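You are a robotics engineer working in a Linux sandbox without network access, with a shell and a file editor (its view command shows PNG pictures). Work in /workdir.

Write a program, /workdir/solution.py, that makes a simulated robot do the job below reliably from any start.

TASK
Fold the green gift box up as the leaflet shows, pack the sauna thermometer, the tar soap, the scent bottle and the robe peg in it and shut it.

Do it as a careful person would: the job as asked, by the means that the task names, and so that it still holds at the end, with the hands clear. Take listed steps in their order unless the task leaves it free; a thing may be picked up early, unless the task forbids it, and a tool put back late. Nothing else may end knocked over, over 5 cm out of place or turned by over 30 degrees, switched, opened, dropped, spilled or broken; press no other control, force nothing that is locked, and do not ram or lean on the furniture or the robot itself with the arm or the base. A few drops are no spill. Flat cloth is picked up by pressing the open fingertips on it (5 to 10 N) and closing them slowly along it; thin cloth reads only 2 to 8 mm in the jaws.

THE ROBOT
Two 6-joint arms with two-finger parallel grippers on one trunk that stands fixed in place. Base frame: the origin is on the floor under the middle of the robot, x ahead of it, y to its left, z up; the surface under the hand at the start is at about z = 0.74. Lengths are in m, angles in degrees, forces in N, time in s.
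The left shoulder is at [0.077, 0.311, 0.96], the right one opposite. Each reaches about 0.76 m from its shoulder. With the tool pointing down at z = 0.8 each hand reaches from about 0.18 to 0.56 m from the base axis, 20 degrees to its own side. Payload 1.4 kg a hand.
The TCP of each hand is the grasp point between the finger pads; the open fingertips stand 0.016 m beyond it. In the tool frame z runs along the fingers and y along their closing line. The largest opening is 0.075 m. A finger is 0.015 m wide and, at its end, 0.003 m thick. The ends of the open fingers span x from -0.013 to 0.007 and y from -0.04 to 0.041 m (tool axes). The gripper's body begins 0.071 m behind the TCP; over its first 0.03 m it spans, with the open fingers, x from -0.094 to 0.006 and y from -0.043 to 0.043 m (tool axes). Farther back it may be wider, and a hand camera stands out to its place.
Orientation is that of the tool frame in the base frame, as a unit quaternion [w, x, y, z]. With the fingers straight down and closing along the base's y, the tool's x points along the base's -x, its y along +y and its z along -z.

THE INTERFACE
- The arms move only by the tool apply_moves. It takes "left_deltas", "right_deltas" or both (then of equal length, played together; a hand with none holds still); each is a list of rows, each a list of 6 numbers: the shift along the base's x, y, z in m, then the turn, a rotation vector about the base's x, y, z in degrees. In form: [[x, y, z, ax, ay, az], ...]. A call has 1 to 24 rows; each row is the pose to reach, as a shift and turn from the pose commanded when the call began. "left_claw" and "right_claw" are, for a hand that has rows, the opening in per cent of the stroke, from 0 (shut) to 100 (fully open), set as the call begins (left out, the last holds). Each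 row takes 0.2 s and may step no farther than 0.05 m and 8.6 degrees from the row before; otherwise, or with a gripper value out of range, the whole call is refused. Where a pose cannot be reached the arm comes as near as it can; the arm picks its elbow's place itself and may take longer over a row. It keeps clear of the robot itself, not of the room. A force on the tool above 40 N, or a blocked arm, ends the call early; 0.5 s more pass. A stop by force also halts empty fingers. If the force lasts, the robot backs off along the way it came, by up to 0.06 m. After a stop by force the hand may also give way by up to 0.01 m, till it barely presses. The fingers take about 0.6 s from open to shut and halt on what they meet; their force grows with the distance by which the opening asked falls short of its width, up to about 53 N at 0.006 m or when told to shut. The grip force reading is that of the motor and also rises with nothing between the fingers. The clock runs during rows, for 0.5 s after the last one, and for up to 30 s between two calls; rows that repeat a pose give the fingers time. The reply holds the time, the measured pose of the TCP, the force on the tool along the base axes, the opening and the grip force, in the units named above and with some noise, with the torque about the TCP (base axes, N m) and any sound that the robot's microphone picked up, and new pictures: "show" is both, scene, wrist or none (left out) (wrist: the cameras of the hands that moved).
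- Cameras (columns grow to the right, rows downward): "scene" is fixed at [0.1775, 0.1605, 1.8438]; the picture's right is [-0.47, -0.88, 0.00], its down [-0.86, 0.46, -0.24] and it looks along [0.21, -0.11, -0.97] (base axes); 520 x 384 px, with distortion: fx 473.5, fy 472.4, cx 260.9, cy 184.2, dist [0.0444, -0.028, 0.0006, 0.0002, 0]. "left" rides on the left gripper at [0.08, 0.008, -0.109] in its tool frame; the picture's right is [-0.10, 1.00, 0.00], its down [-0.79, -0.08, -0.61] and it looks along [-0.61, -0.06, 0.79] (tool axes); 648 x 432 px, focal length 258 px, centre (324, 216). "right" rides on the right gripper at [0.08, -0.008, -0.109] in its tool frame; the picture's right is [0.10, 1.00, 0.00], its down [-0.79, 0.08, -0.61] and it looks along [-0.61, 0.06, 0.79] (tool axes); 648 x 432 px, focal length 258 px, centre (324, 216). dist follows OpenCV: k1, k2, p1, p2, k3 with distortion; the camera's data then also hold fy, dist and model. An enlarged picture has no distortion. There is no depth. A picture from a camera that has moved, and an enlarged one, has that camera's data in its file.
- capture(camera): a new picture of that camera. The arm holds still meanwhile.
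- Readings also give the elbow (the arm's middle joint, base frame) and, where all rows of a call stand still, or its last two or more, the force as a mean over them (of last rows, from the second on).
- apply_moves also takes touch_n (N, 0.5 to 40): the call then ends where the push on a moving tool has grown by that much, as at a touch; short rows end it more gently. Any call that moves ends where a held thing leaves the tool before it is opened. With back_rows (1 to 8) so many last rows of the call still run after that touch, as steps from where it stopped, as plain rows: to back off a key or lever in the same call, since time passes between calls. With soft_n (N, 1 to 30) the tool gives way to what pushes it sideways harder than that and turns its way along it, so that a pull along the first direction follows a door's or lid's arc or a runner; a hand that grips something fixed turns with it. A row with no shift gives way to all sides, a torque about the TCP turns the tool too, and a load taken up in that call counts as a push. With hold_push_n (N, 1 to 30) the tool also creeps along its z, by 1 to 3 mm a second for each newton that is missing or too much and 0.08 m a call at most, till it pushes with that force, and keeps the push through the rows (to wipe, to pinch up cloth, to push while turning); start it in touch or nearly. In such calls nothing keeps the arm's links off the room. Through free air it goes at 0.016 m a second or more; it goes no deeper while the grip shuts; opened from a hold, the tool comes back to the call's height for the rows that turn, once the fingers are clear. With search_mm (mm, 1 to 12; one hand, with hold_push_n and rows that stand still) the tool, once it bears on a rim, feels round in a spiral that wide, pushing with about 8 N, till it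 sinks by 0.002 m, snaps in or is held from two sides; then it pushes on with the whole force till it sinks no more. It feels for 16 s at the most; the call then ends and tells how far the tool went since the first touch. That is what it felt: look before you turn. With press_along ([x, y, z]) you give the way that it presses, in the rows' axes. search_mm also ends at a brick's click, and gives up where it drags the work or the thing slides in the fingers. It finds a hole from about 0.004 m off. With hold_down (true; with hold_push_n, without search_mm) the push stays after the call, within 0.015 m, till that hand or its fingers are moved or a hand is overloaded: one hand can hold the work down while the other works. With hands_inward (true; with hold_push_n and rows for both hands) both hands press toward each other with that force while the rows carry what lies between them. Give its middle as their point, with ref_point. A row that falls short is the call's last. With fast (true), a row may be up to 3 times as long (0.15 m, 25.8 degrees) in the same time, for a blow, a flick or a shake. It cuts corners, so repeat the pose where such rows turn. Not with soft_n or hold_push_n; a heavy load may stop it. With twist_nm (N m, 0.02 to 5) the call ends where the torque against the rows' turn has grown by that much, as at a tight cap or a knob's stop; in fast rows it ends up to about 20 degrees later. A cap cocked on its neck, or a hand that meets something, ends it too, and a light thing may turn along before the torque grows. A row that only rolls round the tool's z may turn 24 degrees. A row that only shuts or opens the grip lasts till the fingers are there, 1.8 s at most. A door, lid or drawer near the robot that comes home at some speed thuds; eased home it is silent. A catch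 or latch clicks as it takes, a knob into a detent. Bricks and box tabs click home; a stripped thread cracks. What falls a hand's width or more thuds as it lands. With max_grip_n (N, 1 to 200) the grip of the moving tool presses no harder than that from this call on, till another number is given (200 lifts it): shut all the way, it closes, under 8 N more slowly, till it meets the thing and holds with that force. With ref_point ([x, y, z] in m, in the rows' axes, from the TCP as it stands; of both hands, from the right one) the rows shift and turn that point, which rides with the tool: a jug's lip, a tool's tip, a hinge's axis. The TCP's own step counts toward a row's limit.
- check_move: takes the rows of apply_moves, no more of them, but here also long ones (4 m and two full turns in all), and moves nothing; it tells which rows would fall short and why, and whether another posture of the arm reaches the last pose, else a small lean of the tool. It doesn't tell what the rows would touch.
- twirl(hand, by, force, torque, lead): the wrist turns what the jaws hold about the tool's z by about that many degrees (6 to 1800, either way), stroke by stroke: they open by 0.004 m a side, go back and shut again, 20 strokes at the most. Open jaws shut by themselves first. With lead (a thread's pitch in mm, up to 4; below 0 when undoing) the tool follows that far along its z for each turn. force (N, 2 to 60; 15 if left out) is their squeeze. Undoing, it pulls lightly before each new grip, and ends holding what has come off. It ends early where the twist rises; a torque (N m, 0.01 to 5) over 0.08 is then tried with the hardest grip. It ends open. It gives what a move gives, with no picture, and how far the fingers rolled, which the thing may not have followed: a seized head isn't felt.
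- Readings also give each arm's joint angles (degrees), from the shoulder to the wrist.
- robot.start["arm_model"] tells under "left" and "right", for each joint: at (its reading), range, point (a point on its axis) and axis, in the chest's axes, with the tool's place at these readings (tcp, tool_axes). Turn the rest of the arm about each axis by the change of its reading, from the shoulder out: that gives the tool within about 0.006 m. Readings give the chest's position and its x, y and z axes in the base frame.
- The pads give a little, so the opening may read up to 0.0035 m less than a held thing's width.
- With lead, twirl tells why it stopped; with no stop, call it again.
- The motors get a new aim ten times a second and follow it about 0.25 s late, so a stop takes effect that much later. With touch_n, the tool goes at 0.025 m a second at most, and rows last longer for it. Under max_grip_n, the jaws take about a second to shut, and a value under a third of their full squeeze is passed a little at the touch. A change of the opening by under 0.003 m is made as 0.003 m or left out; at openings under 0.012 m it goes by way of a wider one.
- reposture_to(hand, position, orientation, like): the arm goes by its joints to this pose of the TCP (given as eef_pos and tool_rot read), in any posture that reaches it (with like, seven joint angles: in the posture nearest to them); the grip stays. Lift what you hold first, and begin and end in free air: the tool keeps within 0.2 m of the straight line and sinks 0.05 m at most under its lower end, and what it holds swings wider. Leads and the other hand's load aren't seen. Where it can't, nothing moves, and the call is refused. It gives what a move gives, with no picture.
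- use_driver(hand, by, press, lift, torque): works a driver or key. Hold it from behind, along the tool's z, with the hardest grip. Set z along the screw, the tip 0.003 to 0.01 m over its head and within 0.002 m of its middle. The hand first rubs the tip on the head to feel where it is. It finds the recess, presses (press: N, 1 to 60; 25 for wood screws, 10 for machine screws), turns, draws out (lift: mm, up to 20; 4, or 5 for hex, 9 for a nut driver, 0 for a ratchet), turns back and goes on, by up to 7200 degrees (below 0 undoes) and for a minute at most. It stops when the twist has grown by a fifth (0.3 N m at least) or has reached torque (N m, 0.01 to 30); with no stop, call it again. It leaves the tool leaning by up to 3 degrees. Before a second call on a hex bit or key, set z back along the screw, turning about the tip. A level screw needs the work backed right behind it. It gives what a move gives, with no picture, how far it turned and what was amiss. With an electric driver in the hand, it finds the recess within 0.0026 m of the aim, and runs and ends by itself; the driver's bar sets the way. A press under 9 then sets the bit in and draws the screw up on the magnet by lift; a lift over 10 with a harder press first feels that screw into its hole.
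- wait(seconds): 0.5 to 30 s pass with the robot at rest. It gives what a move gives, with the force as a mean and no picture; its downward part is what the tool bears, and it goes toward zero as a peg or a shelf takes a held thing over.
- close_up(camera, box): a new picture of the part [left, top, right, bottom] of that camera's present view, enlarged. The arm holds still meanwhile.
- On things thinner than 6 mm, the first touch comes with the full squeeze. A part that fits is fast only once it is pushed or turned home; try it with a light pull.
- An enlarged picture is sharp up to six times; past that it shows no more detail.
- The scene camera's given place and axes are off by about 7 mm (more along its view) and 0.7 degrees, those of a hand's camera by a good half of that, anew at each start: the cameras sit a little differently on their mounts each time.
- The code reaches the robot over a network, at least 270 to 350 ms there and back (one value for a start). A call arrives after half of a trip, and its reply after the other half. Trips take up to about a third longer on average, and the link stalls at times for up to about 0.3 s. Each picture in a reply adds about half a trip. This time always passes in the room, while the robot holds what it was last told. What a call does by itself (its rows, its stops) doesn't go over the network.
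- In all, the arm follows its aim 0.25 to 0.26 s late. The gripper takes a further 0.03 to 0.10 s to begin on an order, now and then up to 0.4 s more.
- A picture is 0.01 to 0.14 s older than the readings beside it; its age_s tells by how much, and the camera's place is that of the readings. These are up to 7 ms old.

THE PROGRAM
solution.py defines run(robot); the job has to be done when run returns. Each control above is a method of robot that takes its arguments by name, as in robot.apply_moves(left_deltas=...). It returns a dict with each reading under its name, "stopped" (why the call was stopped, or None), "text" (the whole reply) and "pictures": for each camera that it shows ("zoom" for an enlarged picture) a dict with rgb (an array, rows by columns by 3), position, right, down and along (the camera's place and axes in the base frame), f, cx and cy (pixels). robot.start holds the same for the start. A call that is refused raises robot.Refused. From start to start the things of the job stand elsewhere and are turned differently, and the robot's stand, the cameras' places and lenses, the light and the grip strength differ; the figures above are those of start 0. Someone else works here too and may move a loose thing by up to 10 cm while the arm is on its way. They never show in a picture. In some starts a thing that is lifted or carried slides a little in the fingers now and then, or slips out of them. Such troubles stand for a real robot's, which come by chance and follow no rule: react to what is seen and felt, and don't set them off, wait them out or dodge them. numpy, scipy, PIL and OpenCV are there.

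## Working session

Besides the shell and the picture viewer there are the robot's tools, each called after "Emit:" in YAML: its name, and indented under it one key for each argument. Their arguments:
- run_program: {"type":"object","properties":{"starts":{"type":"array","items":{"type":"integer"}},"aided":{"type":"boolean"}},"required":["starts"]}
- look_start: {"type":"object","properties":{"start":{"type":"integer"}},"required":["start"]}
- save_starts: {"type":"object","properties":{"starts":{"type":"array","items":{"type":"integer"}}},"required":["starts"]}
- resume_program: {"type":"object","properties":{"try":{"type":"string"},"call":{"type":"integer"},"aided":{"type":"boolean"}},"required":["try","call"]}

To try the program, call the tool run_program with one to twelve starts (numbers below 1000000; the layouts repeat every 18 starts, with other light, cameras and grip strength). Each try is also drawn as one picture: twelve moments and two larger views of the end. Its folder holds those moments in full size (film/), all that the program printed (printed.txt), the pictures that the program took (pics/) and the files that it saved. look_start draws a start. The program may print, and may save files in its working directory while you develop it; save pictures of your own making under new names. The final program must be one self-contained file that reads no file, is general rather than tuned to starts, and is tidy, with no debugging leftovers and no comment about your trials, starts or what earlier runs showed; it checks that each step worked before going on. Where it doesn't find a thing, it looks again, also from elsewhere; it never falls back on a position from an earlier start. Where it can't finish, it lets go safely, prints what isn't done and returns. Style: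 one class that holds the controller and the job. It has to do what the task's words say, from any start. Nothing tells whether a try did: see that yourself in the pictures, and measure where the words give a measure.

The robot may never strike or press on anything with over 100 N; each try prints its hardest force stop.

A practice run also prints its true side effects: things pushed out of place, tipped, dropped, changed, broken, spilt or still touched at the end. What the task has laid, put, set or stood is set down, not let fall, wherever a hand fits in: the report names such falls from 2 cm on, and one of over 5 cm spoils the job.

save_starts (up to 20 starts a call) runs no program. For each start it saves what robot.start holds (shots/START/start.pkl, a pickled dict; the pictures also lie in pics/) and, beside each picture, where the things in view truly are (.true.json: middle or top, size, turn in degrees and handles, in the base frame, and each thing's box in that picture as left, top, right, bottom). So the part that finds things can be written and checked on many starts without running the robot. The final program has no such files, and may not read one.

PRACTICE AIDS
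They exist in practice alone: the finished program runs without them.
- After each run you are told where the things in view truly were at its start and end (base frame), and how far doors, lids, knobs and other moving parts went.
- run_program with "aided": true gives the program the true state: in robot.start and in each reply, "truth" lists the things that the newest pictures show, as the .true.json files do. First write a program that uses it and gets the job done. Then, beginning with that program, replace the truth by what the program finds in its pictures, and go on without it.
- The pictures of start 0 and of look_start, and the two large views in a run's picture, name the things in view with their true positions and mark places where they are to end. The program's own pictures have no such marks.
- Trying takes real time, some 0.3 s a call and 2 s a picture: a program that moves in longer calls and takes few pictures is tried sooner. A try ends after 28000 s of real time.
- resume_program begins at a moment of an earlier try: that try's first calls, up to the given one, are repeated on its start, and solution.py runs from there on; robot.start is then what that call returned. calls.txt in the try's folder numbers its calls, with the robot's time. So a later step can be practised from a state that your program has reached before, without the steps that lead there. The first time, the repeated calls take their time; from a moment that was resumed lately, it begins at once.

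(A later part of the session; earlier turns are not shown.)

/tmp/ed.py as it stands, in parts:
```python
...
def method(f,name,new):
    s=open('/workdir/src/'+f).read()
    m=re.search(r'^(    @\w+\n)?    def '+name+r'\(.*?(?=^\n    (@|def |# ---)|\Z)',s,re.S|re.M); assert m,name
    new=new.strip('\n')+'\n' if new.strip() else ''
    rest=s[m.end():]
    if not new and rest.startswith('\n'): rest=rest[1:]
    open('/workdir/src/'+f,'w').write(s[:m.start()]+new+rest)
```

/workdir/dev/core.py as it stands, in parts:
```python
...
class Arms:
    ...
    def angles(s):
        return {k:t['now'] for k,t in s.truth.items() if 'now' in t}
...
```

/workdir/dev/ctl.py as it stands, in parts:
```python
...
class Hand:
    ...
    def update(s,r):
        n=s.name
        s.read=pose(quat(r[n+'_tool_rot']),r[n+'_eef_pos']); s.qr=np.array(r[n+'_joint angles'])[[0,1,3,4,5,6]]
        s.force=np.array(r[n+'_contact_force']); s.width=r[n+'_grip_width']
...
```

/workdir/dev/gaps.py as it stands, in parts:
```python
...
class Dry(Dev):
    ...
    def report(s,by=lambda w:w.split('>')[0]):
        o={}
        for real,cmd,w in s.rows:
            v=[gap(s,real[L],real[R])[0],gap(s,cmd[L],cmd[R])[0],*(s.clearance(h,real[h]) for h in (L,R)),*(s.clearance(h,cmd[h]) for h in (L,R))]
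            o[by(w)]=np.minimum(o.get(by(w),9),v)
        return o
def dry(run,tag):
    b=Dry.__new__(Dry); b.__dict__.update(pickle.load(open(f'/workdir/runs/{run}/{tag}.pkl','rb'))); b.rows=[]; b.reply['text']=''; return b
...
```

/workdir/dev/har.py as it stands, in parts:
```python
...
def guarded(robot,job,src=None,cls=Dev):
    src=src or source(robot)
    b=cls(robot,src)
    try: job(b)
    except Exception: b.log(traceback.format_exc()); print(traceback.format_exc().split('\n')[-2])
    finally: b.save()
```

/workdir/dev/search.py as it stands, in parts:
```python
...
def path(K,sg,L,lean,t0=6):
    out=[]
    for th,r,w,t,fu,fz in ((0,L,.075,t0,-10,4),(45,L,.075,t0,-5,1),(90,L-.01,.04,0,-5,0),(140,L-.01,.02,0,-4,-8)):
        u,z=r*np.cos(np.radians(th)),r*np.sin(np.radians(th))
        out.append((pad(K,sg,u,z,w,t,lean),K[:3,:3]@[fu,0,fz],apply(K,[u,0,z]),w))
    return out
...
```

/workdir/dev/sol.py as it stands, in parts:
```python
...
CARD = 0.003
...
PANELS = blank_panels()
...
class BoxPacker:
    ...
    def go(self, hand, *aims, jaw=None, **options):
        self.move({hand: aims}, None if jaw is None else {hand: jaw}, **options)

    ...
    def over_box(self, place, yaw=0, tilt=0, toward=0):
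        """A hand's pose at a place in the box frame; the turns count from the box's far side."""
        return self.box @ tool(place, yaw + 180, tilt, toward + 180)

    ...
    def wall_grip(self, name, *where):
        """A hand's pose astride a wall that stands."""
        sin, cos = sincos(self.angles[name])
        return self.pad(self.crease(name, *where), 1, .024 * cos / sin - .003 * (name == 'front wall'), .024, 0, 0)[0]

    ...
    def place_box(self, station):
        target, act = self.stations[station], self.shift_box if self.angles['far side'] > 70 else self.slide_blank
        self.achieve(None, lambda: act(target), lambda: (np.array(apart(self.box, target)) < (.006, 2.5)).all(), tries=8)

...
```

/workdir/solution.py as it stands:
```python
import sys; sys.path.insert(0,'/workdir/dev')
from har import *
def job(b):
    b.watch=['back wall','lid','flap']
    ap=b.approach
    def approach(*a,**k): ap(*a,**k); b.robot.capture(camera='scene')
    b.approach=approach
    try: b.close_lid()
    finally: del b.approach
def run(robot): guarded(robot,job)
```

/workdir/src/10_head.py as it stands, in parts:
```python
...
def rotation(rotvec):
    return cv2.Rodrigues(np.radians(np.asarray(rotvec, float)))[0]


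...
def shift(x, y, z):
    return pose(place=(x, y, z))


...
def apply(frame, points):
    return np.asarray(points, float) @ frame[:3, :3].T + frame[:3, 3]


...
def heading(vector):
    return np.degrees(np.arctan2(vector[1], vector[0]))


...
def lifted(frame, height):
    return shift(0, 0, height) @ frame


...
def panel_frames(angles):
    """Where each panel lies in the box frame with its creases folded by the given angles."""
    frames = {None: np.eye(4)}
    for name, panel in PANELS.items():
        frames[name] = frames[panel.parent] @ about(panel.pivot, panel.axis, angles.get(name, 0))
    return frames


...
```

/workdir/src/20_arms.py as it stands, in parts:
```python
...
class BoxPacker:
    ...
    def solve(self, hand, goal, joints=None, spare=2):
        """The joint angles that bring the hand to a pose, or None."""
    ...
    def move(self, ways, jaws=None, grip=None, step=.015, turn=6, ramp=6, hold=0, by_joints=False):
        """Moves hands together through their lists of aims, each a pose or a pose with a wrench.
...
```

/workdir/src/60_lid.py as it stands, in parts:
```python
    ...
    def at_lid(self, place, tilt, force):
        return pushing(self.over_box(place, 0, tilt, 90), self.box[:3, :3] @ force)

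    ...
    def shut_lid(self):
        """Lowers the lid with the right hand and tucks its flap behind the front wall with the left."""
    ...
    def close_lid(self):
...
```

```bash
cd /workdir; cat src/50_fold.py; cat dev/gaps.py dev/ed.py tools/lg
```

```text
    # ------------------------------------------------------------------ folding the outer panels

    def crease(self, name, along=0, finger=1, lean=0):
        """A crease on the table as a hand works at it: x points out over the flat panel and z up.

        finger is 1 if the finger on the tool's +y is the outer one; lean is about the closing line.
        """
        panel = PANELS[name]
        out = np.cross(Z, panel.axis)
        frame = pose(np.stack([out, np.cross(Z, out), Z], 1), panel.pivot * [1, 1, 0] + np.abs(panel.axis) * along)
        rim = PANELS['inner wall' if name == 'wall top' else name].outline
        return SimpleNamespace(frame=self.box @ frame, finger=finger, lean=lean,
                               length=(rim @ out[:2]).max() - panel.pivot @ out)

    @staticmethod
    def pad(crease, side, out, up, width, roll, force=(0, 0), torque=0):
        """An aim that puts the outer (side 1) or inner (side -1) fingertip at a spot by a crease."""
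        turn = rotation(Y * roll) @ rotation(X * crease.lean) @ np.stack([Y * crease.finger, X * crease.finger, -Z], 1)
        spot = [out, 0, up + .007 * abs(sincos(crease.lean)[0])]
        frame = crease.frame @ pose(turn, spot) @ shift(0, -side * crease.finger * width / 2, 0)
        return pushing(frame, crease.frame[:3, ::2] @ force, apply(crease.frame, spot), -crease.frame[:3, 1] * torque)

    def nip(self, name, hand, *where, inset=.018, press=22, roll=-26):
        """Lifts a flat panel's edge: one finger presses inside the crease and the hand rolls over it."""
        crease = self.crease(name, *where)
        span = inset + crease.length
        opening = min(STROKE, span + .008)

        def aim(width, roll, force=0, torque=0, up=CARD):
            return self.pad(crease, -1, -inset, up, width, roll, (0, -force), torque)

        self.approach({hand: aim(opening, -5)[0]}, {hand: opening})
        self.go(hand, aim(opening, 2.5, up=.008), aim(opening, 2.5), aim(opening, 2.5, press))
        self.go(hand, aim(span + .001, 3, press), jaw=span - .016, grip=7, hold=1)
        self.go(hand, aim(span, 3, press), grip=10.5)
        width = self.arms[hand].width
        self.go(hand, aim(width, 3, press), aim(width, -2, press, .2), aim(width - .001, roll / 2, press - 1, .3),
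                aim(width - .003, roll, press - 5, .3), grip=16, step=.03, turn=7, ramp=9)
        self.go(hand, aim(STROKE, -8, 8), aim(STROKE, -5, up=.008), aim(STROKE, -5, up=.07),
                jaw=STROKE, grip=200, step=.02, turn=8)
        self.angles[name] = 12

    def hold_down(self, hand, spot, force):
        self.go(hand, lifted(spot, .005), spot, pushing(spot, -Z * force), step=.02)

    def lift_off(self, hand):
        spot = self.goal(hand)
        self.go(hand, spot, lifted(spot, .08), step=.025, ramp=8)

    def sweep(self, name, end):
        """Sweeps a raised panel over to an angle with the outer finger, while the other hand holds the box."""
        recipe, start = EDGES[name], max(10, self.angles[name])
        hand, crease = recipe.sweep[0], self.crease(name, *recipe.sweep[1:])
        spot = tool(apply(self.box, [*recipe.spot, CARD]), *recipe.hold)
        depth = min(.012, crease.length * sincos(start)[0])

        def step(aims, jaw=None, force=recipe.force, **options):
            holds = [pushing(spot, -Z * force - .4 * wrench[:3] * [1, 1, 0]) for _, wrench in aims]
            self.move({hand: aims, OTHER[hand]: holds}, jaw and {hand: jaw}, **{'step': .01, 'ramp': 3, **options})

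        def edge(angle, force, gap=0, below=depth):
            sin, cos = sincos(angle)
            return self.pad(crease, 1, crease.length * cos + gap, crease.length * sin - below, STROKE, recipe.rolls[0], force)

        def arc(angle, push, below):
            sin, cos = sincos(angle)
            return edge(angle, (-push * cos - 4 * sin, 4 * cos - push * sin), 0, max(depth, below))

        def face(angle, force):
            sin, cos = sincos(angle)
            radius = crease.length - .01
            return self.pad(crease, 1, radius * cos + CARD / 2 * sin, radius * sin + CARD / 2 * (1 - cos), .03,
                            np.interp(angle, (90, 150), (0, recipe.rolls[1])), (-force * sin, force * cos))

        self.approach({hand: edge(start, (0, 0), .008)[0], OTHER[hand]: spot}, {hand: STROKE, OTHER[hand]: 0})
        self.hold_down(OTHER[hand], spot, recipe.force)
        step([edge(start, (0, 0), .008, depth - .002), edge(start, (0, -1), .007), edge(start, (-3, -1))]
             + [edge(start, (-6.5, -1))] * (start < 45), step=.015)
        rise = [arc(*stop) for stop in ((15, 8, 0), (25, 6.5, 0), (35, 4, .004), (50, 2.5, .008), (65, 1, .01), (80, 0, .01))
                if stop[0] > start + 3]
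        for aims, ramp in ((rise[:2], 1.5), (rise[2:], 3)):
            if aims:
                step(aims, ramp=ramp)
        angle, force = max(80, start), min(5, recipe.push)
        for _ in range(7):
            ahead = min(end, angle + 38)
            step([face((angle + ahead) / 2, force), face(ahead, force if ahead < end else max(force, recipe.push))], .03,
                 recipe.force * (.75 if ahead < 125 else .5))
            out, _, up = apply(inverse(crease.frame) @ self.tip(hand), Y * crease.finger * self.arms[hand].width / 2)
            angle = heading([out, up - .007 * abs(sincos(crease.lean)[0])]) % 360
            if ahead == end and angle > end - 12:
                break
            force = np.clip(force + (ahead - angle) * .09, 3, 12)
        self.wait(3)
        self.angles[name] = np.interp(end, *SPRING_BACK)
        back = [face(angle, 0) for angle in np.linspace(end - 15, self.angles[name] - 20, 4)]
        step(back + [pushing(self.raised(hand, shift(*crease.frame[:3, 0] * .006) @ back[-1][0], .08), np.zeros(3))],
             force=.4 * recipe.force, step=.015, ramp=6)
        self.lift_off(OTHER[hand])

    def fold_edge(self, name):
        """Folds an outer panel so far over that it springs back to where it should rest."""
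        recipe = EDGES[name]
        low, wish = recipe.rest
        end = np.interp(wish, *SPRING_BACK[::-1])
        self.loose = [name] + [other for other, panel in PANELS.items() if panel.parent == name]

        def fold():
            nonlocal end
            self.place_box(recipe.station)
            if self.angles[name] < 20:
                self.nip(name, *recipe.nip)
                self.observe()
            elif self.angles[name] > wish - 30:
                end = min(172, end + (wish - self.angles[name]) / .65)
            self.sweep(name, end)

        self.achieve(f'the {name} is not folded up', fold, lambda: self.angles[name] >= low)

    # ------------------------------------------------------------------ the ears and the front wall

    def steadying(self, hand):
        """Where a hand holds the blank down while the other works at the far end of the floor."""
        return self.over_box([0, .185, CARD]) if hand == R else self.over_box([0, -.16, CARD], -90, 20, -90)

    def fold_ear(self, name):
        hand, postures = EARS[name]
        panel, postures = PANELS[name], np.transpose(postures)
        signs = np.sign([panel.outline[0, 0], panel.pivot[1]])

        def aim(angle, force=0, gap=.006):
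            frame = panel_frames({panel.parent: 90, name: angle})[name]
            spot = [.1015 + np.interp(angle, (0, 70), (.012, .03)),
                    abs(panel.pivot[1]) + np.interp(angle, (10, 70), (.05, .038))]
            turns = (np.interp(angle, postures[0], values) for values in postures[1:])
            return pushing(self.over_box(apply(frame, [*spot * signs, -gap]), *turns), (self.box @ frame)[:3, 2] * force)

        start, spot = self.angles[name] - 3 if self.angles[name] < 0 else 0, self.steadying(OTHER[hand])
        self.approach({hand: aim(start, 0, .022)[0], OTHER[hand]: spot}, {hand: 0, OTHER[hand]: STROKE})
        self.hold_down(OTHER[hand], spot, 15)
        self.go(hand, aim(start, 0, .022), *map(aim, np.linspace(start, 0, 4)))
        self.go(hand, *(aim(angle, .7) for angle in (*range(15, 166, 15), 170)), step=.012)
        self.wait(2)
        self.go(hand, aim(140), lifted(aim(130)[0], .04))
        self.lift_off(OTHER[hand])
        self.angles[name] = 92

    def nudge(self, name):
        """Pushes a side a little beyond upright, so that it stays upright."""
        sign, inward = np.sign(PANELS[name].pivot[0]), 1 if self.angles[name] < 91 else -1

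        def aim(gap, force=0):
            out = .048 * sincos(91 + 6 * inward)[1] + (.006 + gap) * inward
            return pushing(self.over_box([sign * (.1015 + out), .05 if inward > 0 else .02, .038], 70, 10 - 10 * sign, 70),
                           self.box[:3, 0] * -sign * inward * force)

        self.approach({R: aim(.025)[0], L: self.steadying(L)}, {R: 0, L: STROKE})
        self.hold_down(L, self.steadying(L), 15)
        self.go(R, aim(.025), aim(.012), aim(0, 1.5), step=.01, hold=1)
        self.go(R, aim(.02), lifted(aim(.02)[0], .04))
        self.lift_off(L)
        self.angles[name] = 91

    def fold_ears(self):
        self.loose = [*SIDES_UP, *EARS]
        for name in EARS:
            self.achieve(f'the {name} is not folded in', lambda: (self.place_box('tray'), self.fold_ear(name)),
                         lambda: self.angles[name] > 78)
        for name in SIDES_UP:
            self.achieve(None, lambda: self.nudge(name), lambda: 87 < self.angles[name] < 96)

    def at_front(self, side, out, up, width, roll, force=(0, 0)):
        """An aim for the left hand's outer or inner fingertip by the front crease; lengths are in mm."""
        return self.pad(self.crease('front wall'), side, out / 1000, up / 1000, width / 1000, roll, force)

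    def go_front(self, *aims, jaw=None, **options):
        self.go(L, *aims, jaw=jaw and jaw / 1000, **{'step': .012, 'ramp': 3, **options})

    def front_spot(self, name, y):
        """How far a spot on the front panels is from the front crease, in mm, and its angle from the table."""
        _, y, z = apply(panel_frames(self.angles)[name], [0, y, 0]) - PANELS['front wall'].pivot * [1, 1, 0]
        return 1000 * np.hypot(y, z), heading([-y, z])

    def hook_front(self, radius, start, end):
        """Gets the outer finger under a spot of the front panels and lifts it round the front crease."""
        def aim(angle, push, lift, gap=0):
            sin, cos = sincos(angle)
            below = np.clip(radius * sin - 2.5, 0, 10)
            roll = np.interp(angle, (20, 90), (36, 28))
            return self.at_front(1, radius * cos - below * .65 * cos + 2 * sin + gap, radius * sin - below, 75, roll,
                                 (-push * cos - lift * sin, lift * cos - push * sin))

        lift, low = 230 / radius, -1 if start < 10 else 0
        self.approach({L: aim(start, 0, 0, 16)[0], R: self.floor_hold()}, {L: STROKE, R: 0})
        self.hold_down(R, self.floor_hold(), 20)
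        self.go_front(aim(start, 0, 0, 16), aim(start, 0, low, 12), aim(start, 3, low), aim(start, 4, 1))
        self.go_front(*(aim(angle, np.interp(angle, (10, 50), (3.5, 0)), lift) for angle in np.linspace(start, end, 8)[1:]))
        return aim

    def floor_hold(self):
        return self.over_box([0, .045, CARD], 0, 28, 90)

    def over_front(self, angle, width, roll=0, force=6, radius=33):
        """An aim for the inner fingertip on the inner wall, when that is rolled over by an angle."""
        (sin, cos), (top_sin, top_cos) = sincos(angle), sincos(min(90, .72 * angle))
        return self.at_front(-1, 1.5 * cos - 6.7 * top_sin - radius * sin, 49.6 + 6.7 * top_cos + radius * cos + 1.5 * sin,
                             width, roll, (-force * cos, -force * sin))

    def lift_front(self):
        """Gives the flat front wall its first fold."""
        self.nip('wall top', L, .022, inset=.016, press=24, roll=-30)
        self.observe()
        radius, start = self.front_spot('inner wall', -.183)
        aim = self.hook_front(radius, max(3.5, start), 70)
        self.go_front(aim(55, 0, 1), aim(40, 0, 0), aim(25, 0, 0, 12), lifted(aim(25, 0, 0, 18)[0], .07), step=.02)
        self.lift_off(R)
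        self.angles.update(zip(FRONT, (27, 10, 2)))

    def raise_front(self):
        """Raises the front wall and gets the fingers either side of its upper panels."""
        def arc(angle, push, gap=0):
            sin, cos = sincos(angle)
            return self.at_front(-1, radius * cos + 3.5 + gap, radius * sin - min(17, angle / 3), 0, 20,
                                 (-push, push * cos / 3))

        if self.curl() > 65:
            self.hook_front(*self.front_spot('wall top', -.131), 90)
            for up, width, roll in ((32, 75, 22), (30, 58, 14), (28, 44, 12)):
                self.go_front(self.at_front(1, 2, up, width, roll, (-4, 0)), jaw=width)
            return
        radius, start = self.front_spot('inner wall', -.183)
        self.approach({L: arc(start, 0, 15)[0], R: self.floor_hold()}, {L: 0, R: 0})
        self.hold_down(R, self.floor_hold(), 20)
        self.go_front(arc(start, 0, 15), arc(start, 1),
                      *(arc(angle, 3) for angle in np.linspace(start, 80 + start - self.angles['front wall'], 7)[1:]))
        self.go_front(self.over_front(max(25, self.curl() + 10), 0, 15, 4, 28))
        self.go_front(self.over_front(60, 46, 15, 5, 30), jaw=46, step=.02)

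    def curl(self):
        return self.angles['wall top'] + self.angles['inner wall']

    def astride(self, roll, press=0, up=22):
        return self.at_front(0, -3.5, up, 0, roll, (0, -press))

    def roll_front(self):
        """Rolls the inner wall down over the ears and draws it down till its tabs click into their slots."""
        step, astride, clicks = self.go_front, self.astride, self.clicks
        for angle, width, roll in ((75, 46, 22), (90, 46, 16), (105, 43, 10), (120, 41, 4), (135, 35, 0), (150, 27, 0)):
            if angle > min(self.curl(), 125):
                step(self.over_front(angle, width, roll), jaw=width, grip=20)
        step(self.over_front(165, 18, 0, 4), jaw=18, hold=1)
        step(self.at_front(-1, -16, 17, 18, 0), jaw=0, grip=200, hold=8)
        for _ in range(4):
            step(astride(12), jaw=0, hold=2)
            step(astride(0, 6), hold=1)
            step(astride(-12, 12), hold=2)
            step(astride(-8, 4), astride(0), astride(6), jaw=16, hold=1)
            if self.clicks > clicks + 1:
                break
        step(astride(0), jaw=24, hold=1)
        step(astride(0, 0, 65))
        self.lift_off(R)
        self.angles.update(dict.fromkeys(FRONT, 90))

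    def press_front(self):
        """Presses the rolled wall home."""
        self.approach({L: self.astride(0, 0, 51)[0]}, {L: 0})
        self.go_front(self.astride(0, 5, 51), self.astride(0, 21, 51), hold=3)
        self.go_front(self.astride(0, 0, 51), self.astride(0, 0, 70), ramp=6)
        self.loose = ['front wall']
        self.angles.update(dict.fromkeys(FRONT, 90))

    def fold_front(self):
        def stands():
            return self.angles['front wall'] > 80 and self.curl() > 150

        def act():
            self.loose = FRONT
            self.place_box('tray')
            if stands():
                self.press_front()
            elif self.front_spot('inner wall', -.183)[1] < 20:
                self.lift_front()
            else:
                self.raise_front()
                self.roll_front()

        self.loose = FRONT
        self.achieve('the front wall is not locked', act, lambda: stands() and self.loose != FRONT, tries=8)
import sys; sys.path.insert(0,'/workdir/dev')
from har import *
def cmdq(b,h,q,w):
    t,sag=b.loads(h,q,w); return q+t*(MOTOR_GIVE+GEAR_GIVE)
def gap(b,ql,qr):
    A,B=b.body(L,ql),b.body(R,qr)
    d=np.linalg.norm(A[:,None,:3]-B[:,:3],axis=2)-A[:,None,3]-B[:,3]; i,j=np.unravel_index(d.argmin(),d.shape); return d.min(),i,j
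class Dry(Dev):
    """runs actions without the robot, noting the least gaps"""
    def log(s,*a): pass
    def send(s,paths,options):
        for pts in zip(*paths.values()):
            for h,(q,w) in zip(paths,pts): s.arms[h].joints=q; s.arms[h].wrench=w
            real={h:a.joints for h,a in s.arms.items()}; cmd={h:cmdq(s,h,a.joints,a.wrench) for h,a in s.arms.items()}
            s.rows.append((real,cmd,where()))
        for h,a in s.arms.items():
            if a.name+'_claw' in options: a.width=options[a.name+'_claw']/100*STROKE
    def tip(s,h): return s.goal(h)
    def wait(s,t): pass
    def check_box(s,h): pass
    def trace(s,t): pass
    def measure(s,*p): pass
    def photo(s,h): pass
    def report(s,by=lambda w:w.split('>')[0]):
        o={}
        for real,cmd,w in s.rows:
            v=[gap(s,real[L],real[R])[0],gap(s,cmd[L],cmd[R])[0],*(s.clearance(h,real[h]) for h in (L,R)),*(s.clearance(h,cmd[h]) for h in (L,R))]
            o[by(w)]=np.minimum(o.get(by(w),9),v)
        return o
def dry(run,tag):
    b=Dry.__new__(Dry); b.__dict__.update(pickle.load(open(f'/workdir/runs/{run}/{tag}.pkl','rb'))); b.rows=[]; b.reply['text']=''; return b
def box_points(angles,skip=()):
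    F=panel_frames(angles); P=[]
    for n,(k,p) in enumerate(PANELS.items()):
        if k in skip: continue
        q=apply(F[k],RIM[RIM_PANEL==n]+Z*CARD/2); P.append(q[q[:,2]>.008])
    return np.vstack(P)
def shut_spheres(width):
    S=SPHERES.copy(); n=np.sum(S[:,2]>-.07); S[:n,1]-=np.sign(S[:n,1])*(.075-width)/2; return S
def box_gap(b,T,P,width=0):
    S=shut_spheres(width); c=apply(inverse(b.box)@T,S[:,:3])
    return (np.linalg.norm(c[:,None]-P,axis=2)-S[:,3:]).min() if len(P) else 1
def holder_search(b,name,station,angles,xs,ys,top=8,force=None):
    rec=EDGES[name]; h=rec.sweep[0]; o=OTHER[h]; b.box=b.stations[station]; b.angles.update(angles); b.angles[name]=13; b.rows=[]
    b.sweep(name,160); rows=[r for r in b.rows if r[2].count('>')==1 and 'step' in r[2]]
    rows=[rows[i] for i in np.linspace(0,len(rows)-1,14).astype(int)]
    bodies=[(b.body(h,r[0][h]),b.body(h,r[1][h]),np.abs(r[1][o]-r[0][o]).max()) for r in rows]; mx=max(x[2] for x in bodies)
    P=box_points(b.angles,(name,)); out=[]
    cands=[(rec.spot,rec.hold)]+[((x,y),(yaw,tilt,yaw+tw)) for x in xs for y in ys for yaw in range(-75,136,15) for tilt in (15,27,38) for tw in (-90,-45,0,45,90,135,180,225)]
    for k,(spot,hold) in enumerate(cands):
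        if o==L: pass
        T=tool(apply(b.box,[*spot,CARD]),*hold); bg=box_gap(b,T,P)
        if k and bg<.006: continue
        c=apply(T,SPHERES[:,:3]); low=(c[:,2]-SPHERES[:,3])[SPHERES[:,2]<-.07].min()-TABLE
        if k and low<.02: continue
        q=b.solve(o,T,spare=8)
        if q is None: continue
        dq=cmdq(b,o,q,np.r_[0,0,-rec.force,0,0,0])-q; g=[]
        if np.abs(dq).max()>20 or ((q+dq<b.arms[o].limits[:,0]+3)|(q+dq>b.arms[o].limits[:,1]-3)).any(): continue
        A=b.body(o,q)
        def d(A,B): return (np.linalg.norm(A[:,None,:3]-B[:,:3],axis=2)-A[:,None,3]-B[:,3]).min()
        for real,cmd,f in bodies: g.append(min(d(A,real),d(b.body(o,q+dq*f/mx),cmd)))
        cl=min(b.clearance(o,q),b.clearance(o,q+dq)+.01)
        out.append((round(min(min(g),cl,bg+.01,.03)*1000-np.abs(dq[3:]).max()*.5,1),spot,hold,'gap',round(min(g)*1000),'box',round(bg*1000),'cl',round(cl*1000),'dq',dq.round()))
    print(name,'now',out[0])
    for e in sorted(out[1:],key=lambda e:-e[0])[:top]: print(e)
import re
def sub(f,a,b,n=1):
    s=open('/workdir/src/'+f).read(); assert s.count(a)>=1,(f,a[:60]); open('/workdir/src/'+f,'w').write(s.replace(a,b) if n==0 else s.replace(a,b,n))
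def method(f,name,new):
    s=open('/workdir/src/'+f).read()
    m=re.search(r'^(    @\w+\n)?    def '+name+r'\(.*?(?=^\n    (@|def |# ---)|\Z)',s,re.S|re.M); assert m,name
    new=new.strip('\n')+'\n' if new.strip() else ''
    rest=s[m.end():]
    if not new and rest.startswith('\n'): rest=rest[1:]
    open('/workdir/src/'+f,'w').write(s[:m.start()]+new+rest)
#!/bin/bash
# lg [run prefix] : compact logs of the last run
r=${1:-$(ls /workdir/runs | tail -1 | cut -c1-3)}
for d in /workdir/runs/${r}*; do echo "== $(basename $d)"; grep -v "^  \|Traceback\|^$\| align \|MARK" $d/log.txt | sed 's/array//g; s/achieve:[0-9]*>//g; s/<lambda>:[0-9]*>//g; s/>go:[0-9]*//; s/>move:[0-9]*>send:[0-9]*//; s/out of reach, approached as far as the arm can: //' | grep -v "${V:-ZZZZ}" | cut -c1-${W:-200} | tail -${N:-70}; grep MARK $d/log.txt | sed 's/\[\([0-9]*\) .*MARK \(.*\)/\2@\1/' | tr '\n' ' '; echo; done
```

```bash
cd /workdir; cat tools/py; cat dev/mk.py; cat > /tmp/t.py <<'E'
from gaps import *
b=dry('090_start0','s14')
print(b.box[:3,3],heading(b.box[:,0]),b.angles)
def swing(back,flap,tilt=None):
    frame = panel_frames({'back wall': back, 'flap': flap})['flap']
    p=apply(frame, [0, PANELS['flap'].pivot[1] + .013, CARD / 2])
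    return b.over_box(p,0,90-back-flap if tilt is None else tilt,90)
for back in (0,10,20,30,35,40,45,50,55,65):
    o=[]
    for flap in (80,70,58,45,30):
        T=swing(back,flap); q=b.solve(R,T)
        o.append(None if q is None else q.round())
    print(back,swing(back,58)[:3,3],*o)
print(b.arms[R].limits)
E
tools/py /tmp/t.py; tools/lg 092; tools/lg 091; grep -n "" runs/090_start0/log.txt | tail -40 | cut -c1-200
```

```text
#!/bin/bash
PYTHONPATH=/workdir/dev:/workdir/tools:$PYTHONPATH python3 "$@" 2>&1 | sed 's/np.float64//g; s/np.int64//g; s/np.float32//g; s/array//g'
"""mk.py [final]: joins src/*.py into dev/sol.py (and solution.py if final)"""
import glob,sys
s=''.join(open(f).read() for f in sorted(glob.glob('/workdir/src/*.py')))
open('/workdir/dev/sol.py','w').write(s)
if len(sys.argv)>1: open('/workdir/solution.py','w').write(s)
[0.3523 0.0017 0.74  ] 179.64407815067722 {'floor': 0.0, 'front wall': 89.4, 'wall top': 90.0, 'inner wall': 89.1, 'back wall': 0.0, 'lid': -0.0, 'flap': 57.2, 'near side': 91.4, 'near front ear': 89.6, 'near back ear': 91.2, 'near wing': 98.9, 'far side': 90.7, 'far front ear': 89.0, 'far back ear': 88.0, 'far wing': 100.1}
0 [ 0.3505 -0.2879  0.7525] [ -3.  31. 118.  32.  80.  -2.] [ -8.  33. 116.  33.  70.  -9.] [-14.  39. 113.  37.  59. -17.] [-20.  47. 106.  46.  48. -27.] [-24.  60.  95.  61.  38. -42.]
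10 [ 0.3506 -0.2828  0.7885] [  4.  25. 115.  39.  90.   4.] [ -2.  26. 116.  39.  80.  -2.] [ -9.  29. 114.  40.  68.  -9.] [-15.  35. 111.  45.  56. -18.] [-21.  45. 103.  55.  44. -31.]
20 [ 0.3506 -0.2716  0.823 ] [ 11.  23. 110.  48. 100.  11.] [  5.  21. 112.  46.  90.   5.] [ -2.  22. 113.  46.  78.  -2.] [ -9.  25. 112.  47.  65. -10.] [-16.  32. 108.  52.  52. -20.]
30 [ 0.3507 -0.2545  0.8551] [ 18.  25. 103.  59. 109.  20.] [ 13.  21. 106.  56. 100.  14.] [  6.  19. 108.  53.  88.   7.] [ -1.  19. 110.  52.  75.  -1.] [ -9.  23. 109.  53.  60. -10.]
35 [ 0.3508 -0.2439  0.8699] [ 22.  27.  98.  66. 113.  25.] [ 17.  22. 102.  61. 104.  18.] [ 11.  18. 105.  57.  93.  11.] [  3.  17. 107.  55.  80.   4.] [ -5.  19. 108.  55.  65.  -5.]
40 [ 0.3509 -0.2321  0.8837] [ 26.  30.  92.  73. 117.  30.] [ 21.  24.  96.  67. 109.  23.] [ 15.  19. 101.  62.  98.  16.] [  8.  17. 104.  59.  85.   8.] [ -0.  17. 107.  57.  70.  -0.]
45 [ 0.351  -0.2192  0.8964] [ 29.  33.  86.  80. 120.  35.] [ 25.  27.  91.  74. 112.  28.] [ 20.  21.  96.  67. 102.  21.] [ 13.  17. 100.  63.  90.  13.] [  4.  15. 104.  59.  75.   5.]
50 [ 0.351  -0.2051  0.908 ] None [ 29.  31.  84.  81. 116.  33.] [ 24.  24.  90.  73. 106.  26.] [18. 19. 95. 67. 95. 18.] [  9.  15. 100.  62.  80.  10.]
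55 [ 0.3511 -0.1901  0.9183] None None [ 28.  28.  83.  80. 110.  31.] [22. 21. 90. 73. 99. 23.] [15. 16. 96. 66. 85. 15.]
65 [ 0.3513 -0.1578  0.9348] None None None [ 31.  30.  76.  85. 107.  33.] [24. 22. 85. 75. 95. 25.]
[[-148.  173.]
 [ -88.  118.]
 [   2.  175.]
 [ -88.   88.]
 [   2.  178.]
 [-118.  118.]]
== 092_start0
[575 1292s] TROUBLE a pose is out of the right hand's reach | act:1631>raise_lid:1577>move:516
[576 1294s] let_91 0 0 67 b [0 -3] l[0 -1 -3]w29
[577 1296s] let_94 0 -0 79 b [1 -2] l[0 -1 1]w29
[578 1297s] let_91 0 -0 64 b [1 -2] r[2 -1 -1]w23
[579 1299s] let_94 0 -0 57 b [1 -2] r[1 1 1]w23
[585 1310s] seen 0.352,0.004,180 e-0,0,-0.1 flap=57
[589 1319s] rais74 0 -0 57 b [0 0] l[-1 -1 0]w28 r[1 0 0]w50
[590 1320s] rais75 0 -0 57 b [0 -1] l[-1 -1 -1]w9
[591 1323s] rais76 0 -0 66 b [0 -1] r[1 0 -2]w20
[591 1323s] TROUBLE a pose is out of the right hand's reach | act:1631>raise_lid:1577>move:516
[592 1324s] let_91 0 0 80 b [1 -2] l[-1 -1 -1]w29
[593 1326s] let_94 0 0 79 b [1 -2] l[-1 -2 1]w29
[594 1328s] let_91 0 0 64 b [1 -2] r[1 -1 -1]w23
[595 1330s] let_94 0 -0 57 b [1 -2] r[1 0 2]w23
[601 1340s] seen 0.352,0.005,180 e-1,0,0.1 bw=0(-4) lid=-0(+5)
[605 1350s] rais74 0 -0 57 b [1 0] l[-2 -1 0]w28 r[0 0 0]w50
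[606 1351s] rais75 0 -0 57 b [1 -1] l[-2 -1 -1]w9
[607 1353s] rais76 0 -0 57 b [1 -1] r[2 -1 -1]w38
[607 1353s] TROUBLE a pose is out of the right hand's reach | act:1631>raise_lid:1577>move:516
[608 1355s] let_91 0 0 68 b [0 -5] l[-1 -1 -1]w29
[609 1356s] let_94 0 -0 79 b [1 -4] l[-1 -3 1]w29
[610 1358s] let_91 0 0 63 b [1 -4] r[2 -2 -1]w23
[611 1360s] let_94 0 -0 57 b [0 -4] r[0 -2 2]w23
[617 1370s] seen 0.352,0.009,180 e-0,0,0.1 bw=0(-4) lid=-0(+5)
[621 1380s] shif03 0 -0 57 b [0 0] l[-1 -1 -1]w30
[622 1382s] shif04 0 -0 57 b [0 -1] l[0 -1 -3]w9
[623 1384s] shif05 0 -0 57 b [2 5] l[1 -4 -2]w9
[624 1386s] shif07 0 -0 57 b [0 -4] l[0 -2 -2]w28
[625 1388s] shif08 0 -0 57 b [0 -4] l[0 -2 0]w28
[628 1392s] seen 0.350,0.004,180 e0,0,0.1 bw=0(-4) lid=-0(+5)
[632 1401s] rais74 0 -0 57 b [0 0] l[-1 -1 0]w28 r[1 0 0]w50
[633 1403s] rais75 0 -0 57 b [0 -1] l[-1 -1 0]w9
[634 1404s] rais76 0 -0 57 b [0 -1] r[1 -1 0]w35
[634 1404s] TROUBLE a pose is out of the right hand's reach | act:1631>raise_lid:1577>move:516
[635 1406s] let_91 0 0 66 b [0 -4] l[0 -2 -1]w29
[636 1408s] let_94 0 -0 79 b [0 -3] l[-1 -1 1]w29
[637 1409s] let_91 0 -0 64 b [0 -3] r[2 -2 -1]w23
[638 1411s] let_94 0 -0 57 b [0 -3] r[0 0 1]w23
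[644 1421s] seen 0.350,0.007,180 e0,-0,0.1 lid=-0(+4)
[648 1431s] shif03 0 -0 57 b [0 0] l[-1 -2 0]w30
[649 1434s] shif04 0 -0 57 b [0 -2] l[0 -2 -2]w9
[650 1436s] shif05 0 -0 57 b [0 4] l[1 -4 -2]w9
[651 1437s] shif07 0 -0 57 b [0 -4] l[1 -3 -1]w28
[652 1439s] shif08 0 -0 57 b [0 -4] l[-1 -2 0]w28
[655 1444s] seen 0.350,0.004,180 e-0,1,-0.1 
[659 1453s] rais74 0 -0 57 b [0 -1] l[-1 -1 0]w28 r[1 -1 0]w50
[660 1454s] rais75 0 -0 57 b [0 -1] l[0 -2 -1]w9
[661 1456s] rais76 0 -0 57 b [0 -1] r[2 -1 -1]w35
[661 1456s] TROUBLE a pose is out of the right hand's reach | act:1631>raise_lid:1577>move:516
[662 1457s] let_91 0 0 66 b [0 -4] l[0 -2 -2]w29
[663 1459s] let_94 0 -0 79 b [0 -4] l[-1 -2 0]w29
[664 1461s] let_91 0 0 64 b [0 -4] r[2 -3 -1]w23
[665 1463s] let_94 0 -0 57 b [0 -4] r[1 -1 1]w22
[671 1473s] seen 0.349,0.007,180 e-0,0,0.2 
[675 1482s] shif03 0 -0 57 b [0 0] l[-1 1 0]w30
[676 1485s] shif04 0 -0 57 b [0 -1] l[1 -2 -3]w9
[677 1486s] shif05 0 -0 57 b [-2 4] l[-1 -3 -2]w9
[678 1488s] shif07 0 -0 57 b [-2 -3] l[0 -2 -2]w28
[679 1490s] shif08 0 -0 57 b [-2 -3] l[0 -2 0]w28
[682 1494s] seen 0.352,0.003,180 e0,1,0.1 lid=-0(+4)
[686 1504s] rais74 0 -0 57 b [0 -1] l[-1 -2 -1]w28 r[0 1 0]w50
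[687 1505s] rais75 0 -0 57 b [0 -1] l[-1 -2 -1]w9
[688 1507s] rais76 0 -0 57 b [0 -1] r[2 -1 -1]w35
[688 1507s] TROUBLE a pose is out of the right hand's reach | act:1631>raise_lid:1577>move:516
[689 1508s] let_91 0 0 68 b [0 -5] l[0 -2 -3]w29
[690 1510s] let_94 0 -0 79 b [1 -3] l[-1 -2 1]w29
[691 1511s] let_91 0 0 64 b [1 -3] r[2 -2 -1]w23
[692 1513s] let_94 0 -0 57 b [1 -3] r[0 0 2]w23
[698 1524s] seen 0.351,0.005,180 e-1,0,-0.1 lid=-0(+4)
sol.Unfinished: the lid is not shut
end@698 
== 091_start0
[577 1300s] rais75 1 32 58 b [-2 -9] r[1 -6 0]w0
[578 1304s] rais77 1 12 42 b [-2 -9] r[3 -1 -1]w0
[579 1306s] rais79 1 12 42 b [-2 -9] l[-2 -4 0]w23
[582 1311s] seen 0.355,-0.009,180 e0,11,-0.1 front=89(+14) wt=89(+13) iw=90(+18) bw=1(+9) lid=19(-7) flap=45(-16) ns=91(+5) nfe=90 nbe=91 nw=99(+20) fs=91(+4) ffe=89 fbe=88(-78) fw=100(+3)
[586 1321s] shif03 0 19 45 b [0 0] l[-2 -1 -1]w30
[587 1323s] shif04 1 19 45 b [0 -1] l[-1 -1 -3]w9
[588 1325s] shif05 1 19 45 b [4 -8] l[-1 0 -2]w9
[589 1327s] shif07 1 19 45 b [0 1] l[-1 1 -3]w28
[590 1329s] shif08 1 19 45 b [0 1] l[0 -2 0]w28
[593 1333s] seen 0.351,-0.001,181 e1,-1,0.7 
[597 1343s] rais72 1 21 45 b [0 0] l[-1 -1 0]w28 r[0 0 -1]w0
[598 1345s] rais73 1 21 45 b [1 5] l[0 -3 -1]w9
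[599 1347s] rais74 2 26 49 b [1 5] r[3 -10 8]w0
[601 1354s] rais75 1 29 50 b [1 5] r[0 -7 0]w0
[602 1358s] rais77 1 13 51 b [1 5] r[3 1 -1]w0
[603 1360s] rais79 0 12 51 b [1 5] l[0 -3 0]w23
[606 1365s] seen 0.350,-0.015,180 e-6,13,-0.7 front=89(+7) wt=86(+14) iw=93(+21) bw=0(+12) lid=19(-11) ns=91(-8) nfe=90(+6) nw=99(+7) fs=91(+8) ffe=89(+8) fbe=88(-78)
[610 1375s] shif03 0 19 45 b [0 0] l[-2 -1 -2]w30
[611 1377s] shif04 1 19 45 b [0 -2] l[1 -3 -4]w9
[612 1379s] shif05 1 19 45 b [0 -15] l[0 -1 -3]w9
[613 1382s] shif07 1 19 45 b [0 -1] l[1 0 -3]w28
[614 1383s] shif08 1 19 45 b [0 -1] l[0 -2 0]w28
[617 1388s] seen 0.350,0.000,180 e-0,-2,0.0 flap=45(-7)
[621 1398s] rais72 1 21 45 b [0 0] l[0 0 25]w28 r[1 1 0]w0
[622 1400s] rais73 1 21 45 b [0 0] l[1 -9 26]w0
[623 1402s] rais74 1 22 47 b [0 1] r[2 -10 7]w0
[625 1409s] rais75 1 29 47 b [0 1] r[0 -6 0]w0
[626 1413s] rais77 1 12 50 b [0 1] r[2 0 -1]w0
[627 1415s] rais79 1 12 50 b [0 1] l[-2 -1 2]w22
[630 1420s] seen 0.350,-0.016,180 e0,-1,-0.2 wt=88(-3) iw=91(+3) lid=18 ffe=89(+17)
[634 1430s] shif03 0 18 45 b [0 0] l[-1 -1 -1]w30
[635 1432s] shif04 1 18 45 b [0 -1] l[0 -1 -4]w9
[636 1434s] shif05 1 18 45 b [0 -15] l[0 0 -3]w9
[637 1436s] shif07 1 18 45 b [0 0] l[0 0 -4]w28
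[638 1438s] shif08 1 18 45 b [0 0] l[0 -2 0]w28
[641 1442s] seen 0.350,-0.001,180 e0,-1,0.3 
[645 1452s] rais72 1 20 45 b [0 0] l[-1 0 25]w28 r[1 0 -1]w0
[646 1454s] rais73 1 20 45 b [0 0] l[0 -9 25]w0
[647 1456s] rais74 1 22 47 b [0 1] r[3 -11 7]w0
[649 1463s] rais75 1 29 48 b [0 1] r[1 -7 0]w0
[650 1467s] rais77 1 12 50 b [0 1] r[4 0 -1]w0
[651 1469s] rais79 1 12 50 b [0 0] l[-2 -1 2]w22
[654 1474s] seen 0.350,-0.014,180 e0,8,-0.1 front=89(-5) wt=89(+9) iw=90(+12) bw=1(+5) flap=45(-19) nw=99(+22) ffe=89(+10) fbe=88(-76)
[658 1484s] shif03 0 18 45 b [0 0] l[-1 -1 -1]w30
[659 1487s] shif04 0 18 45 b [0 -1] l[0 -1 -3]w9
[660 1488s] shif05 1 18 45 b [1 -13] l[-1 0 -3]w9
[661 1491s] shif07 1 18 45 b [0 1] l[0 1 -3]w28
[662 1492s] shif08 1 18 45 b [0 1] l[1 -2 0]w28
[665 1497s] seen 0.350,-0.001,180 e-0,-1,0.2 fbe=88(+4)
[669 1507s] rais72 1 19 45 b [0 0] l[-1 -1 25]w28 r[1 1 -1]w0
[670 1508s] rais73 1 20 45 b [0 1] l[-1 -8 26]w0
[671 1511s] rais74 1 22 47 b [0 1] r[2 -10 7]w0
[673 1518s] rais75 1 28 48 b [0 1] r[0 -7 0]w0
[674 1522s] rais77 1 12 51 b [0 1] r[3 -1 -1]w0
[675 1524s] rais79 1 12 50 b [0 2] l[-2 -2 2]w22
[678 1529s] seen 0.350,-0.014,180 e1,11,0.0 wt=90(+6) iw=90(+22) bw=1(+5) flap=45(-7) nw=99(+15) fbe=88(-72)
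[682 1538s] shif03 0 18 45 b [0 0] l[-1 -1 -2]w30
[683 1541s] shif04 1 18 45 b [0 -1] l[-1 -1 -4]w9
[684 1543s] shif05 1 18 45 b [1 -13] l[-1 0 -4]w9
[685 1545s] shif07 1 18 45 b [0 0] l[-1 0 -4]w28
[686 1547s] shif08 1 18 45 b [0 0] l[0 -1 -1]w28
[689 1551s] seen 0.350,-0.000,180 e-0,-1,0.3 
[693 1561s] rais72 1 20 45 b [0 0] l[0 -1 25]w28 r[1 0 0]w0
[694 1563s] rais73 1 20 45 b [0 0] l[-1 -7 25]w0
[695 1566s] rais74 1 22 47 b [0 0] r[2 -10 7]w0
[697 1572s] rais75 1 29 48 b [0 1] r[-1 -7 -1]w0
[698 1576s] rais77 1 12 50 b [0 1] r[1 -1 0]w0
[699 1578s] rais79 1 12 50 b [0 1] l[-2 -2 2]w22
[702 1583s] seen 0.350,-0.010,180 e0,-0,0.1 wt=90(+9) nfe=90(+5) ffe=89(+16)
sol.Unfinished: the lid is not shut
end@702 
7:[569 1280s] seen box 0.352,0.002,180 fw=89 wt=90 iw=89 flap=57 ns=91 nfe=90 nbe=91 nw=99 fs=91 ffe=89 fbe=88 fw=100
8:[569 1280s] MARK s14
9:[572 1288s] rais75 0 -0 57 100 99 b [0 0] l[-1 0 -1]w28 r[1 0 0]w45
10:[573 1290s] rais76 0 -0 57 100 99 b [0 0] l[1 -1 -3]w9
11:[574 1294s] rais77 0 -0 80 100 99 b [0 1] r[3 -3 -2]w2
12:[575 1296s] rais78 0 14 76 100 99 b [0 -5] r[1 -4 0]w2
13:[575 1296s] swung box 0.352,0.007,180 fw=90 wt=90 iw=91 lid=14 flap=76 ns=91 nfe=90 nbe=91 nw=99 fs=91 ffe=89 fbe=88 fw=100 e [1 0 -3] [1 -4 0]
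14:[576 1298s] rais80 0 2 79 100 99 b [0 1] r[0 -3 1]w2
15:[577 1300s] rais81 0 -0 57 100 99 b [0 1] r[1 0 0]w46
16:[577 1300s] set box 0.353,0.000,180 fw=90 wt=90 iw=91 flap=57 ns=91 nfe=90 nbe=91 nw=99 fs=91 ffe=89 fbe=88 fw=100 e [1 0 -3] [1 0 0]
17:[578 1302s] rais83 0 -0 57 100 99 b [0 1] r[2 1 -1]w0
18:[579 1304s] rais84 0 -0 81 100 99 b [-1 -5] r[0 2 1]w0
19:[581 1311s] rais85 74 37 57 100 99 b [-1 -7] r[1 -4 1]w0
20:[581 1311s] raised box 0.354,0.009,180 fw=90 wt=90 iw=90 bw=74 lid=37 flap=57 ns=91 nfe=90 nbe=91 nw=99 fs=91 ffe=89 fbe=88 fw=100 e [0 -6 -3] [1 -4 1]
21:[582 1314s] rais88 74 16 57 100 99 b [-2 14] r[1 1 -2]w0
22:[583 1317s] rais89 74 16 57 100 99 b [-2 14] l[-2 -3 1]w23
23:[583 1317s] loose box 0.354,-0.013,180 fw=89 wt=89 iw=90 bw=74 lid=16 flap=57 ns=91 nfe=90 nbe=91 nw=99 fs=91 ffe=89 fbe=88 fw=100 e [-2 -3 1] [1 1 -1]
24:[584 1319s] rais92 28 16 57 100 99 b [-1 -7] l[0 0 -1]w12
25:[585 1321s] rais93 28 15 57 100 99 b [-2 -3] l[1 -2 5]w11
26:[586 1326s] rais94 90 56 57 100 99 b [-2 -3] r[1 -2 -2]w0
27:[586 1326s] half box 0.354,0.005,179 fw=90 wt=88 iw=91 bw=90 lid=56 flap=57 ns=91 nfe=90 nbe=91 nw=99 fs=91 ffe=89 fbe=88 fw=100 e [1 -1 5] [1 -2 -2]
28:[587 1328s] shut17 90 49 57 100 99 b [-2 -3] r[-1 -4 3]w75
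29:[588 1329s] shut18 90 49 57 100 99 b [-2 -3] r[0 -4 1]w75
30:[589 1331s] shut19 90 49 57 100 99 b [-2 -3] l[1 1 2]w18
31:[590 1333s] shut20 90 49 57 100 99 b [-2 -3] l[1 -1 0]w0
32:[591 1334s] shut21 90 68 57 100 99 b [-2 -3] r[1 -1 -2]w75
33:[592 1334s] seen box 0.354,0.004,179 fw=89 wt=88 iw=91 bw=90 lid=68 flap=57 ns=91 nfe=90 nbe=91 nw=99 fs=91 ffe=89 fbe=90 fw=100
34:[593 1337s] shut25 90 68 57 100 99 b [0 0] l[0 1 -1]w0
35:[594 1339s] shut27 90 70 76 100 99 b [0 0] l[2 3 2]w0 r[3 -2 -4]w75
36:[594 1339s] pushed box 0.354,0.005,179 fw=89 wt=88 iw=91 bw=90 lid=70 flap=76 ns=91 nfe=90 nbe=91 nw=99 fs=91 ffe=89 fbe=90 fw=100 e [2 3 2] [3 -2 -4]
37:[595 1341s] shut27 86 77 116 100 99 b [0 0] l[2 1 -2]w0 r[3 0 -5]w75
38:[595 1341s] pushed box 0.355,0.005,180 fw=89 wt=88 iw=91 bw=86 lid=77 flap=116 ns=91 nfe=90 nbe=89 nw=99 fs=91 ffe=89 fbe=89 fw=100 e [2 1 -2] [3 0 -5]
39:[596 1343s] shut30 88 82 111 100 99 b [0 -1] l[3 4 -4]w0 r[3 -2 2]w75
40:[596 1343s] in box 0.355,0.005,180 fw=89 wt=88 iw=91 bw=88 lid=82 flap=111 ns=91 nfe=90 nbe=90 nw=99 fs=91 ffe=89 fbe=90 fw=100 e [3 4 -4] [3 -2 2]
41:[597 1346s] shut33 87 93 87 99 98 b [0 0] l[-1 0 1]w0 r[2 3 -7]w75
42:[598 1348s] shut34 88 95 87 99 98 b [0 1] r[3 2 -2]w75
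43:[599 1351s] shut35 88 95 85 99 98 b [0 0] r[1 1 0]w75
44:[602 1356s] seen box 0.354,0.004,180 fw=89 wt=88 iw=91 bw=88 lid=95 flap=85 ns=91 nfe=90 nbe=90 nw=98 fs=91 ffe=89 fbe=90 fw=99
45:[602 1356s] MARK s15
46:[602 1356s] MARK end
```

```bash
cd /workdir; ls runs/090_start0 runs/091_start0 | head -50; sed -n '569,602p' runs/090_start0/calls.txt | cut -c1-220
```

```text
runs/090_start0:
calls.txt
end.pkl
film
film.png
log.txt
pics
printed.txt
s13.pkl
s14.pkl
s15.pkl
shots.pkl
solution.py

runs/091_start0:
calls.txt
end.pkl
film
film.png
log.txt
pics
printed.txt
shots.pkl
solution.py
569 1280.8 s capture
570 1285.9 s apply_moves
571 1286.3 s capture
572 1287.9 s apply_moves
573 1289.5 s apply_moves
574 1293.5 s apply_moves
575 1296.2 s apply_moves
576 1298.2 s apply_moves
577 1300.3 s apply_moves
578 1301.9 s apply_moves
579 1304.4 s apply_moves
580 1307.8 s apply_moves
581 1311.2 s apply_moves
582 1314.3 s apply_moves
583 1316.6 s apply_moves
584 1318.9 s apply_moves
585 1320.7 s apply_moves
586 1326.1 s apply_moves
587 1327.5 s apply_moves
588 1329.4 s apply_moves
589 1331.2 s apply_moves
590 1332.7 s apply_moves
591 1334.3 s apply_moves
592 1334.7 s capture
593 1336.9 s apply_moves
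594 1338.9 s apply_moves
595 1341.0 s apply_moves
596 1343.2 s apply_moves
597 1345.8 s apply_moves
598 1348.3 s apply_moves
599 1351.1 s apply_moves
600 1356.4 s apply_moves
601 1356.7 s capture
602 1357.2 s capture
```

```bash
cd /workdir; cat > /tmp/e.py <<'E'
from ed import *
method('60_lid.py','raise_lid','''
    def raise_lid(self):
        """Gives the back wall its first fold: the right hand lifts the flap while the left holds the front wall."""
        def swing(back, force=0, flap=None):
            flap = flap or np.interp(back, (0, 55), (80, 48))
            frame = panel_frames({'back wall': back, 'flap': flap})['flap']
            return self.at_lid(apply(frame, [0, PANELS['flap'].pivot[1] + .013, CARD / 2]), 90 - back - flap,
                               rotation(X * back) @ [0, force, force])

        self.place_box('lid')
        wall = self.wall_grip('front wall')
        self.approach({L: wall, R: swing(0)[0]}, {L: .028, R: .05})
        self.move({L: [wall], R: [shift(*self.box[:3, 1] * .005) @ swing(0)[0]]}, step=.02)
        self.go(L, wall, jaw=0, grip=200, hold=2)
        self.go(R, swing(0), jaw=0, grip=20, hold=10)
        self.go(R, swing(3, 1.5), *(swing(back, 2) for back in (10, 20, 35, 45, 55)), step=.025, hold=3)
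        rest = swing(24, 0, 57)[0]
        self.go(R, swing(45, 1), swing(34, 0, 55), rest, step=.025)
        self.go(R, rest, jaw=.04, grip=200, hold=3)
        self.go(R, rest @ shift(0, 0, -.04), shift(*self.box[:3, :3] @ [0, .06, .06]) @ rest)
        self.go(L, wall, wall, wall, lifted(wall, .06), jaw=.0225, step=.02)
        self.angles['back wall'] = 24
''')
E
tools/py /tmp/e.py; python3 dev/mk.py; cat > /tmp/t.py <<'E'
from gaps import *
b=dry('090_start0','s14')
b.raise_lid(); b.angles.update({'back wall':24,'lid':2}); b.shut_lid()
for k,v in b.report().items(): print(k,(v*1000).round())
E
tools/py /tmp/t.py; cat > solution.py <<'E'
import sys; sys.path.insert(0,'/workdir/dev')
from har import *
def job(b):
    b.watch=['back wall','lid','flap']
    ap=b.approach
    def approach(*a,**k): ap(*a,**k); b.robot.capture(camera='scene')
    b.approach=approach
    try: b.close_lid()
    finally: del b.approach
def run(robot): guarded(robot,job)
E
```

```text
raise_lid:1573 [187. 187. 117. 113. 117. 113.]
raise_lid:1574 [256. 256.  94.  87.  94.  87.]
raise_lid:1575 [259. 259.  94.  87.  94.  87.]
raise_lid:1576 [254. 254.  94.  87.  94.  87.]
raise_lid:1577 [146. 146.  94.  90.  94.  92.]
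raise_lid:1579 [160. 161.  94. 132.  94. 132.]
raise_lid:1580 [241. 241.  94. 132.  94. 132.]
raise_lid:1581 [243. 243.  94. 142.  94. 142.]
raise_lid:1582 [300. 300.  94. 180.  94. 180.]
shut_lid:1605 [299. 299.  98.  95.  98.  95.]
shut_lid:1606 [315. 315.  91.  95.  91.  95.]
shut_lid:1607 [315. 319.  91.  95.  81.  95.]
shut_lid:1609 [14. 32. 91. 99. 81. 99.]
shut_lid:1610 [ 28.  44.  91. 124.  81. 121.]
shut_lid:1611 [ 69.  80.  91. 100.  81.  96.]
shut_lid:1612 [ 87.  85.  91. 100.  84.  96.]
shut_lid:1613 [114. 114.  99. 100.  99.  96.]
shut_lid:1614 [132. 139. 101.  90. 101.  86.]
shut_lid:1618 [ 98. 102. 101.  91. 102.  86.]
shut_lid:1620 [69. 39. 94. 91. 95. 87.]
shut_lid:1622 [66. 39. 88. 90. 89. 86.]
shut_lid:1624 [69. 67. 88. 90. 89. 80.]
shut_lid:1625 [144. 164. 103.  88. 103.  70.]
shut_lid:1626 [144. 144. 103.  88. 103.  79.]
```

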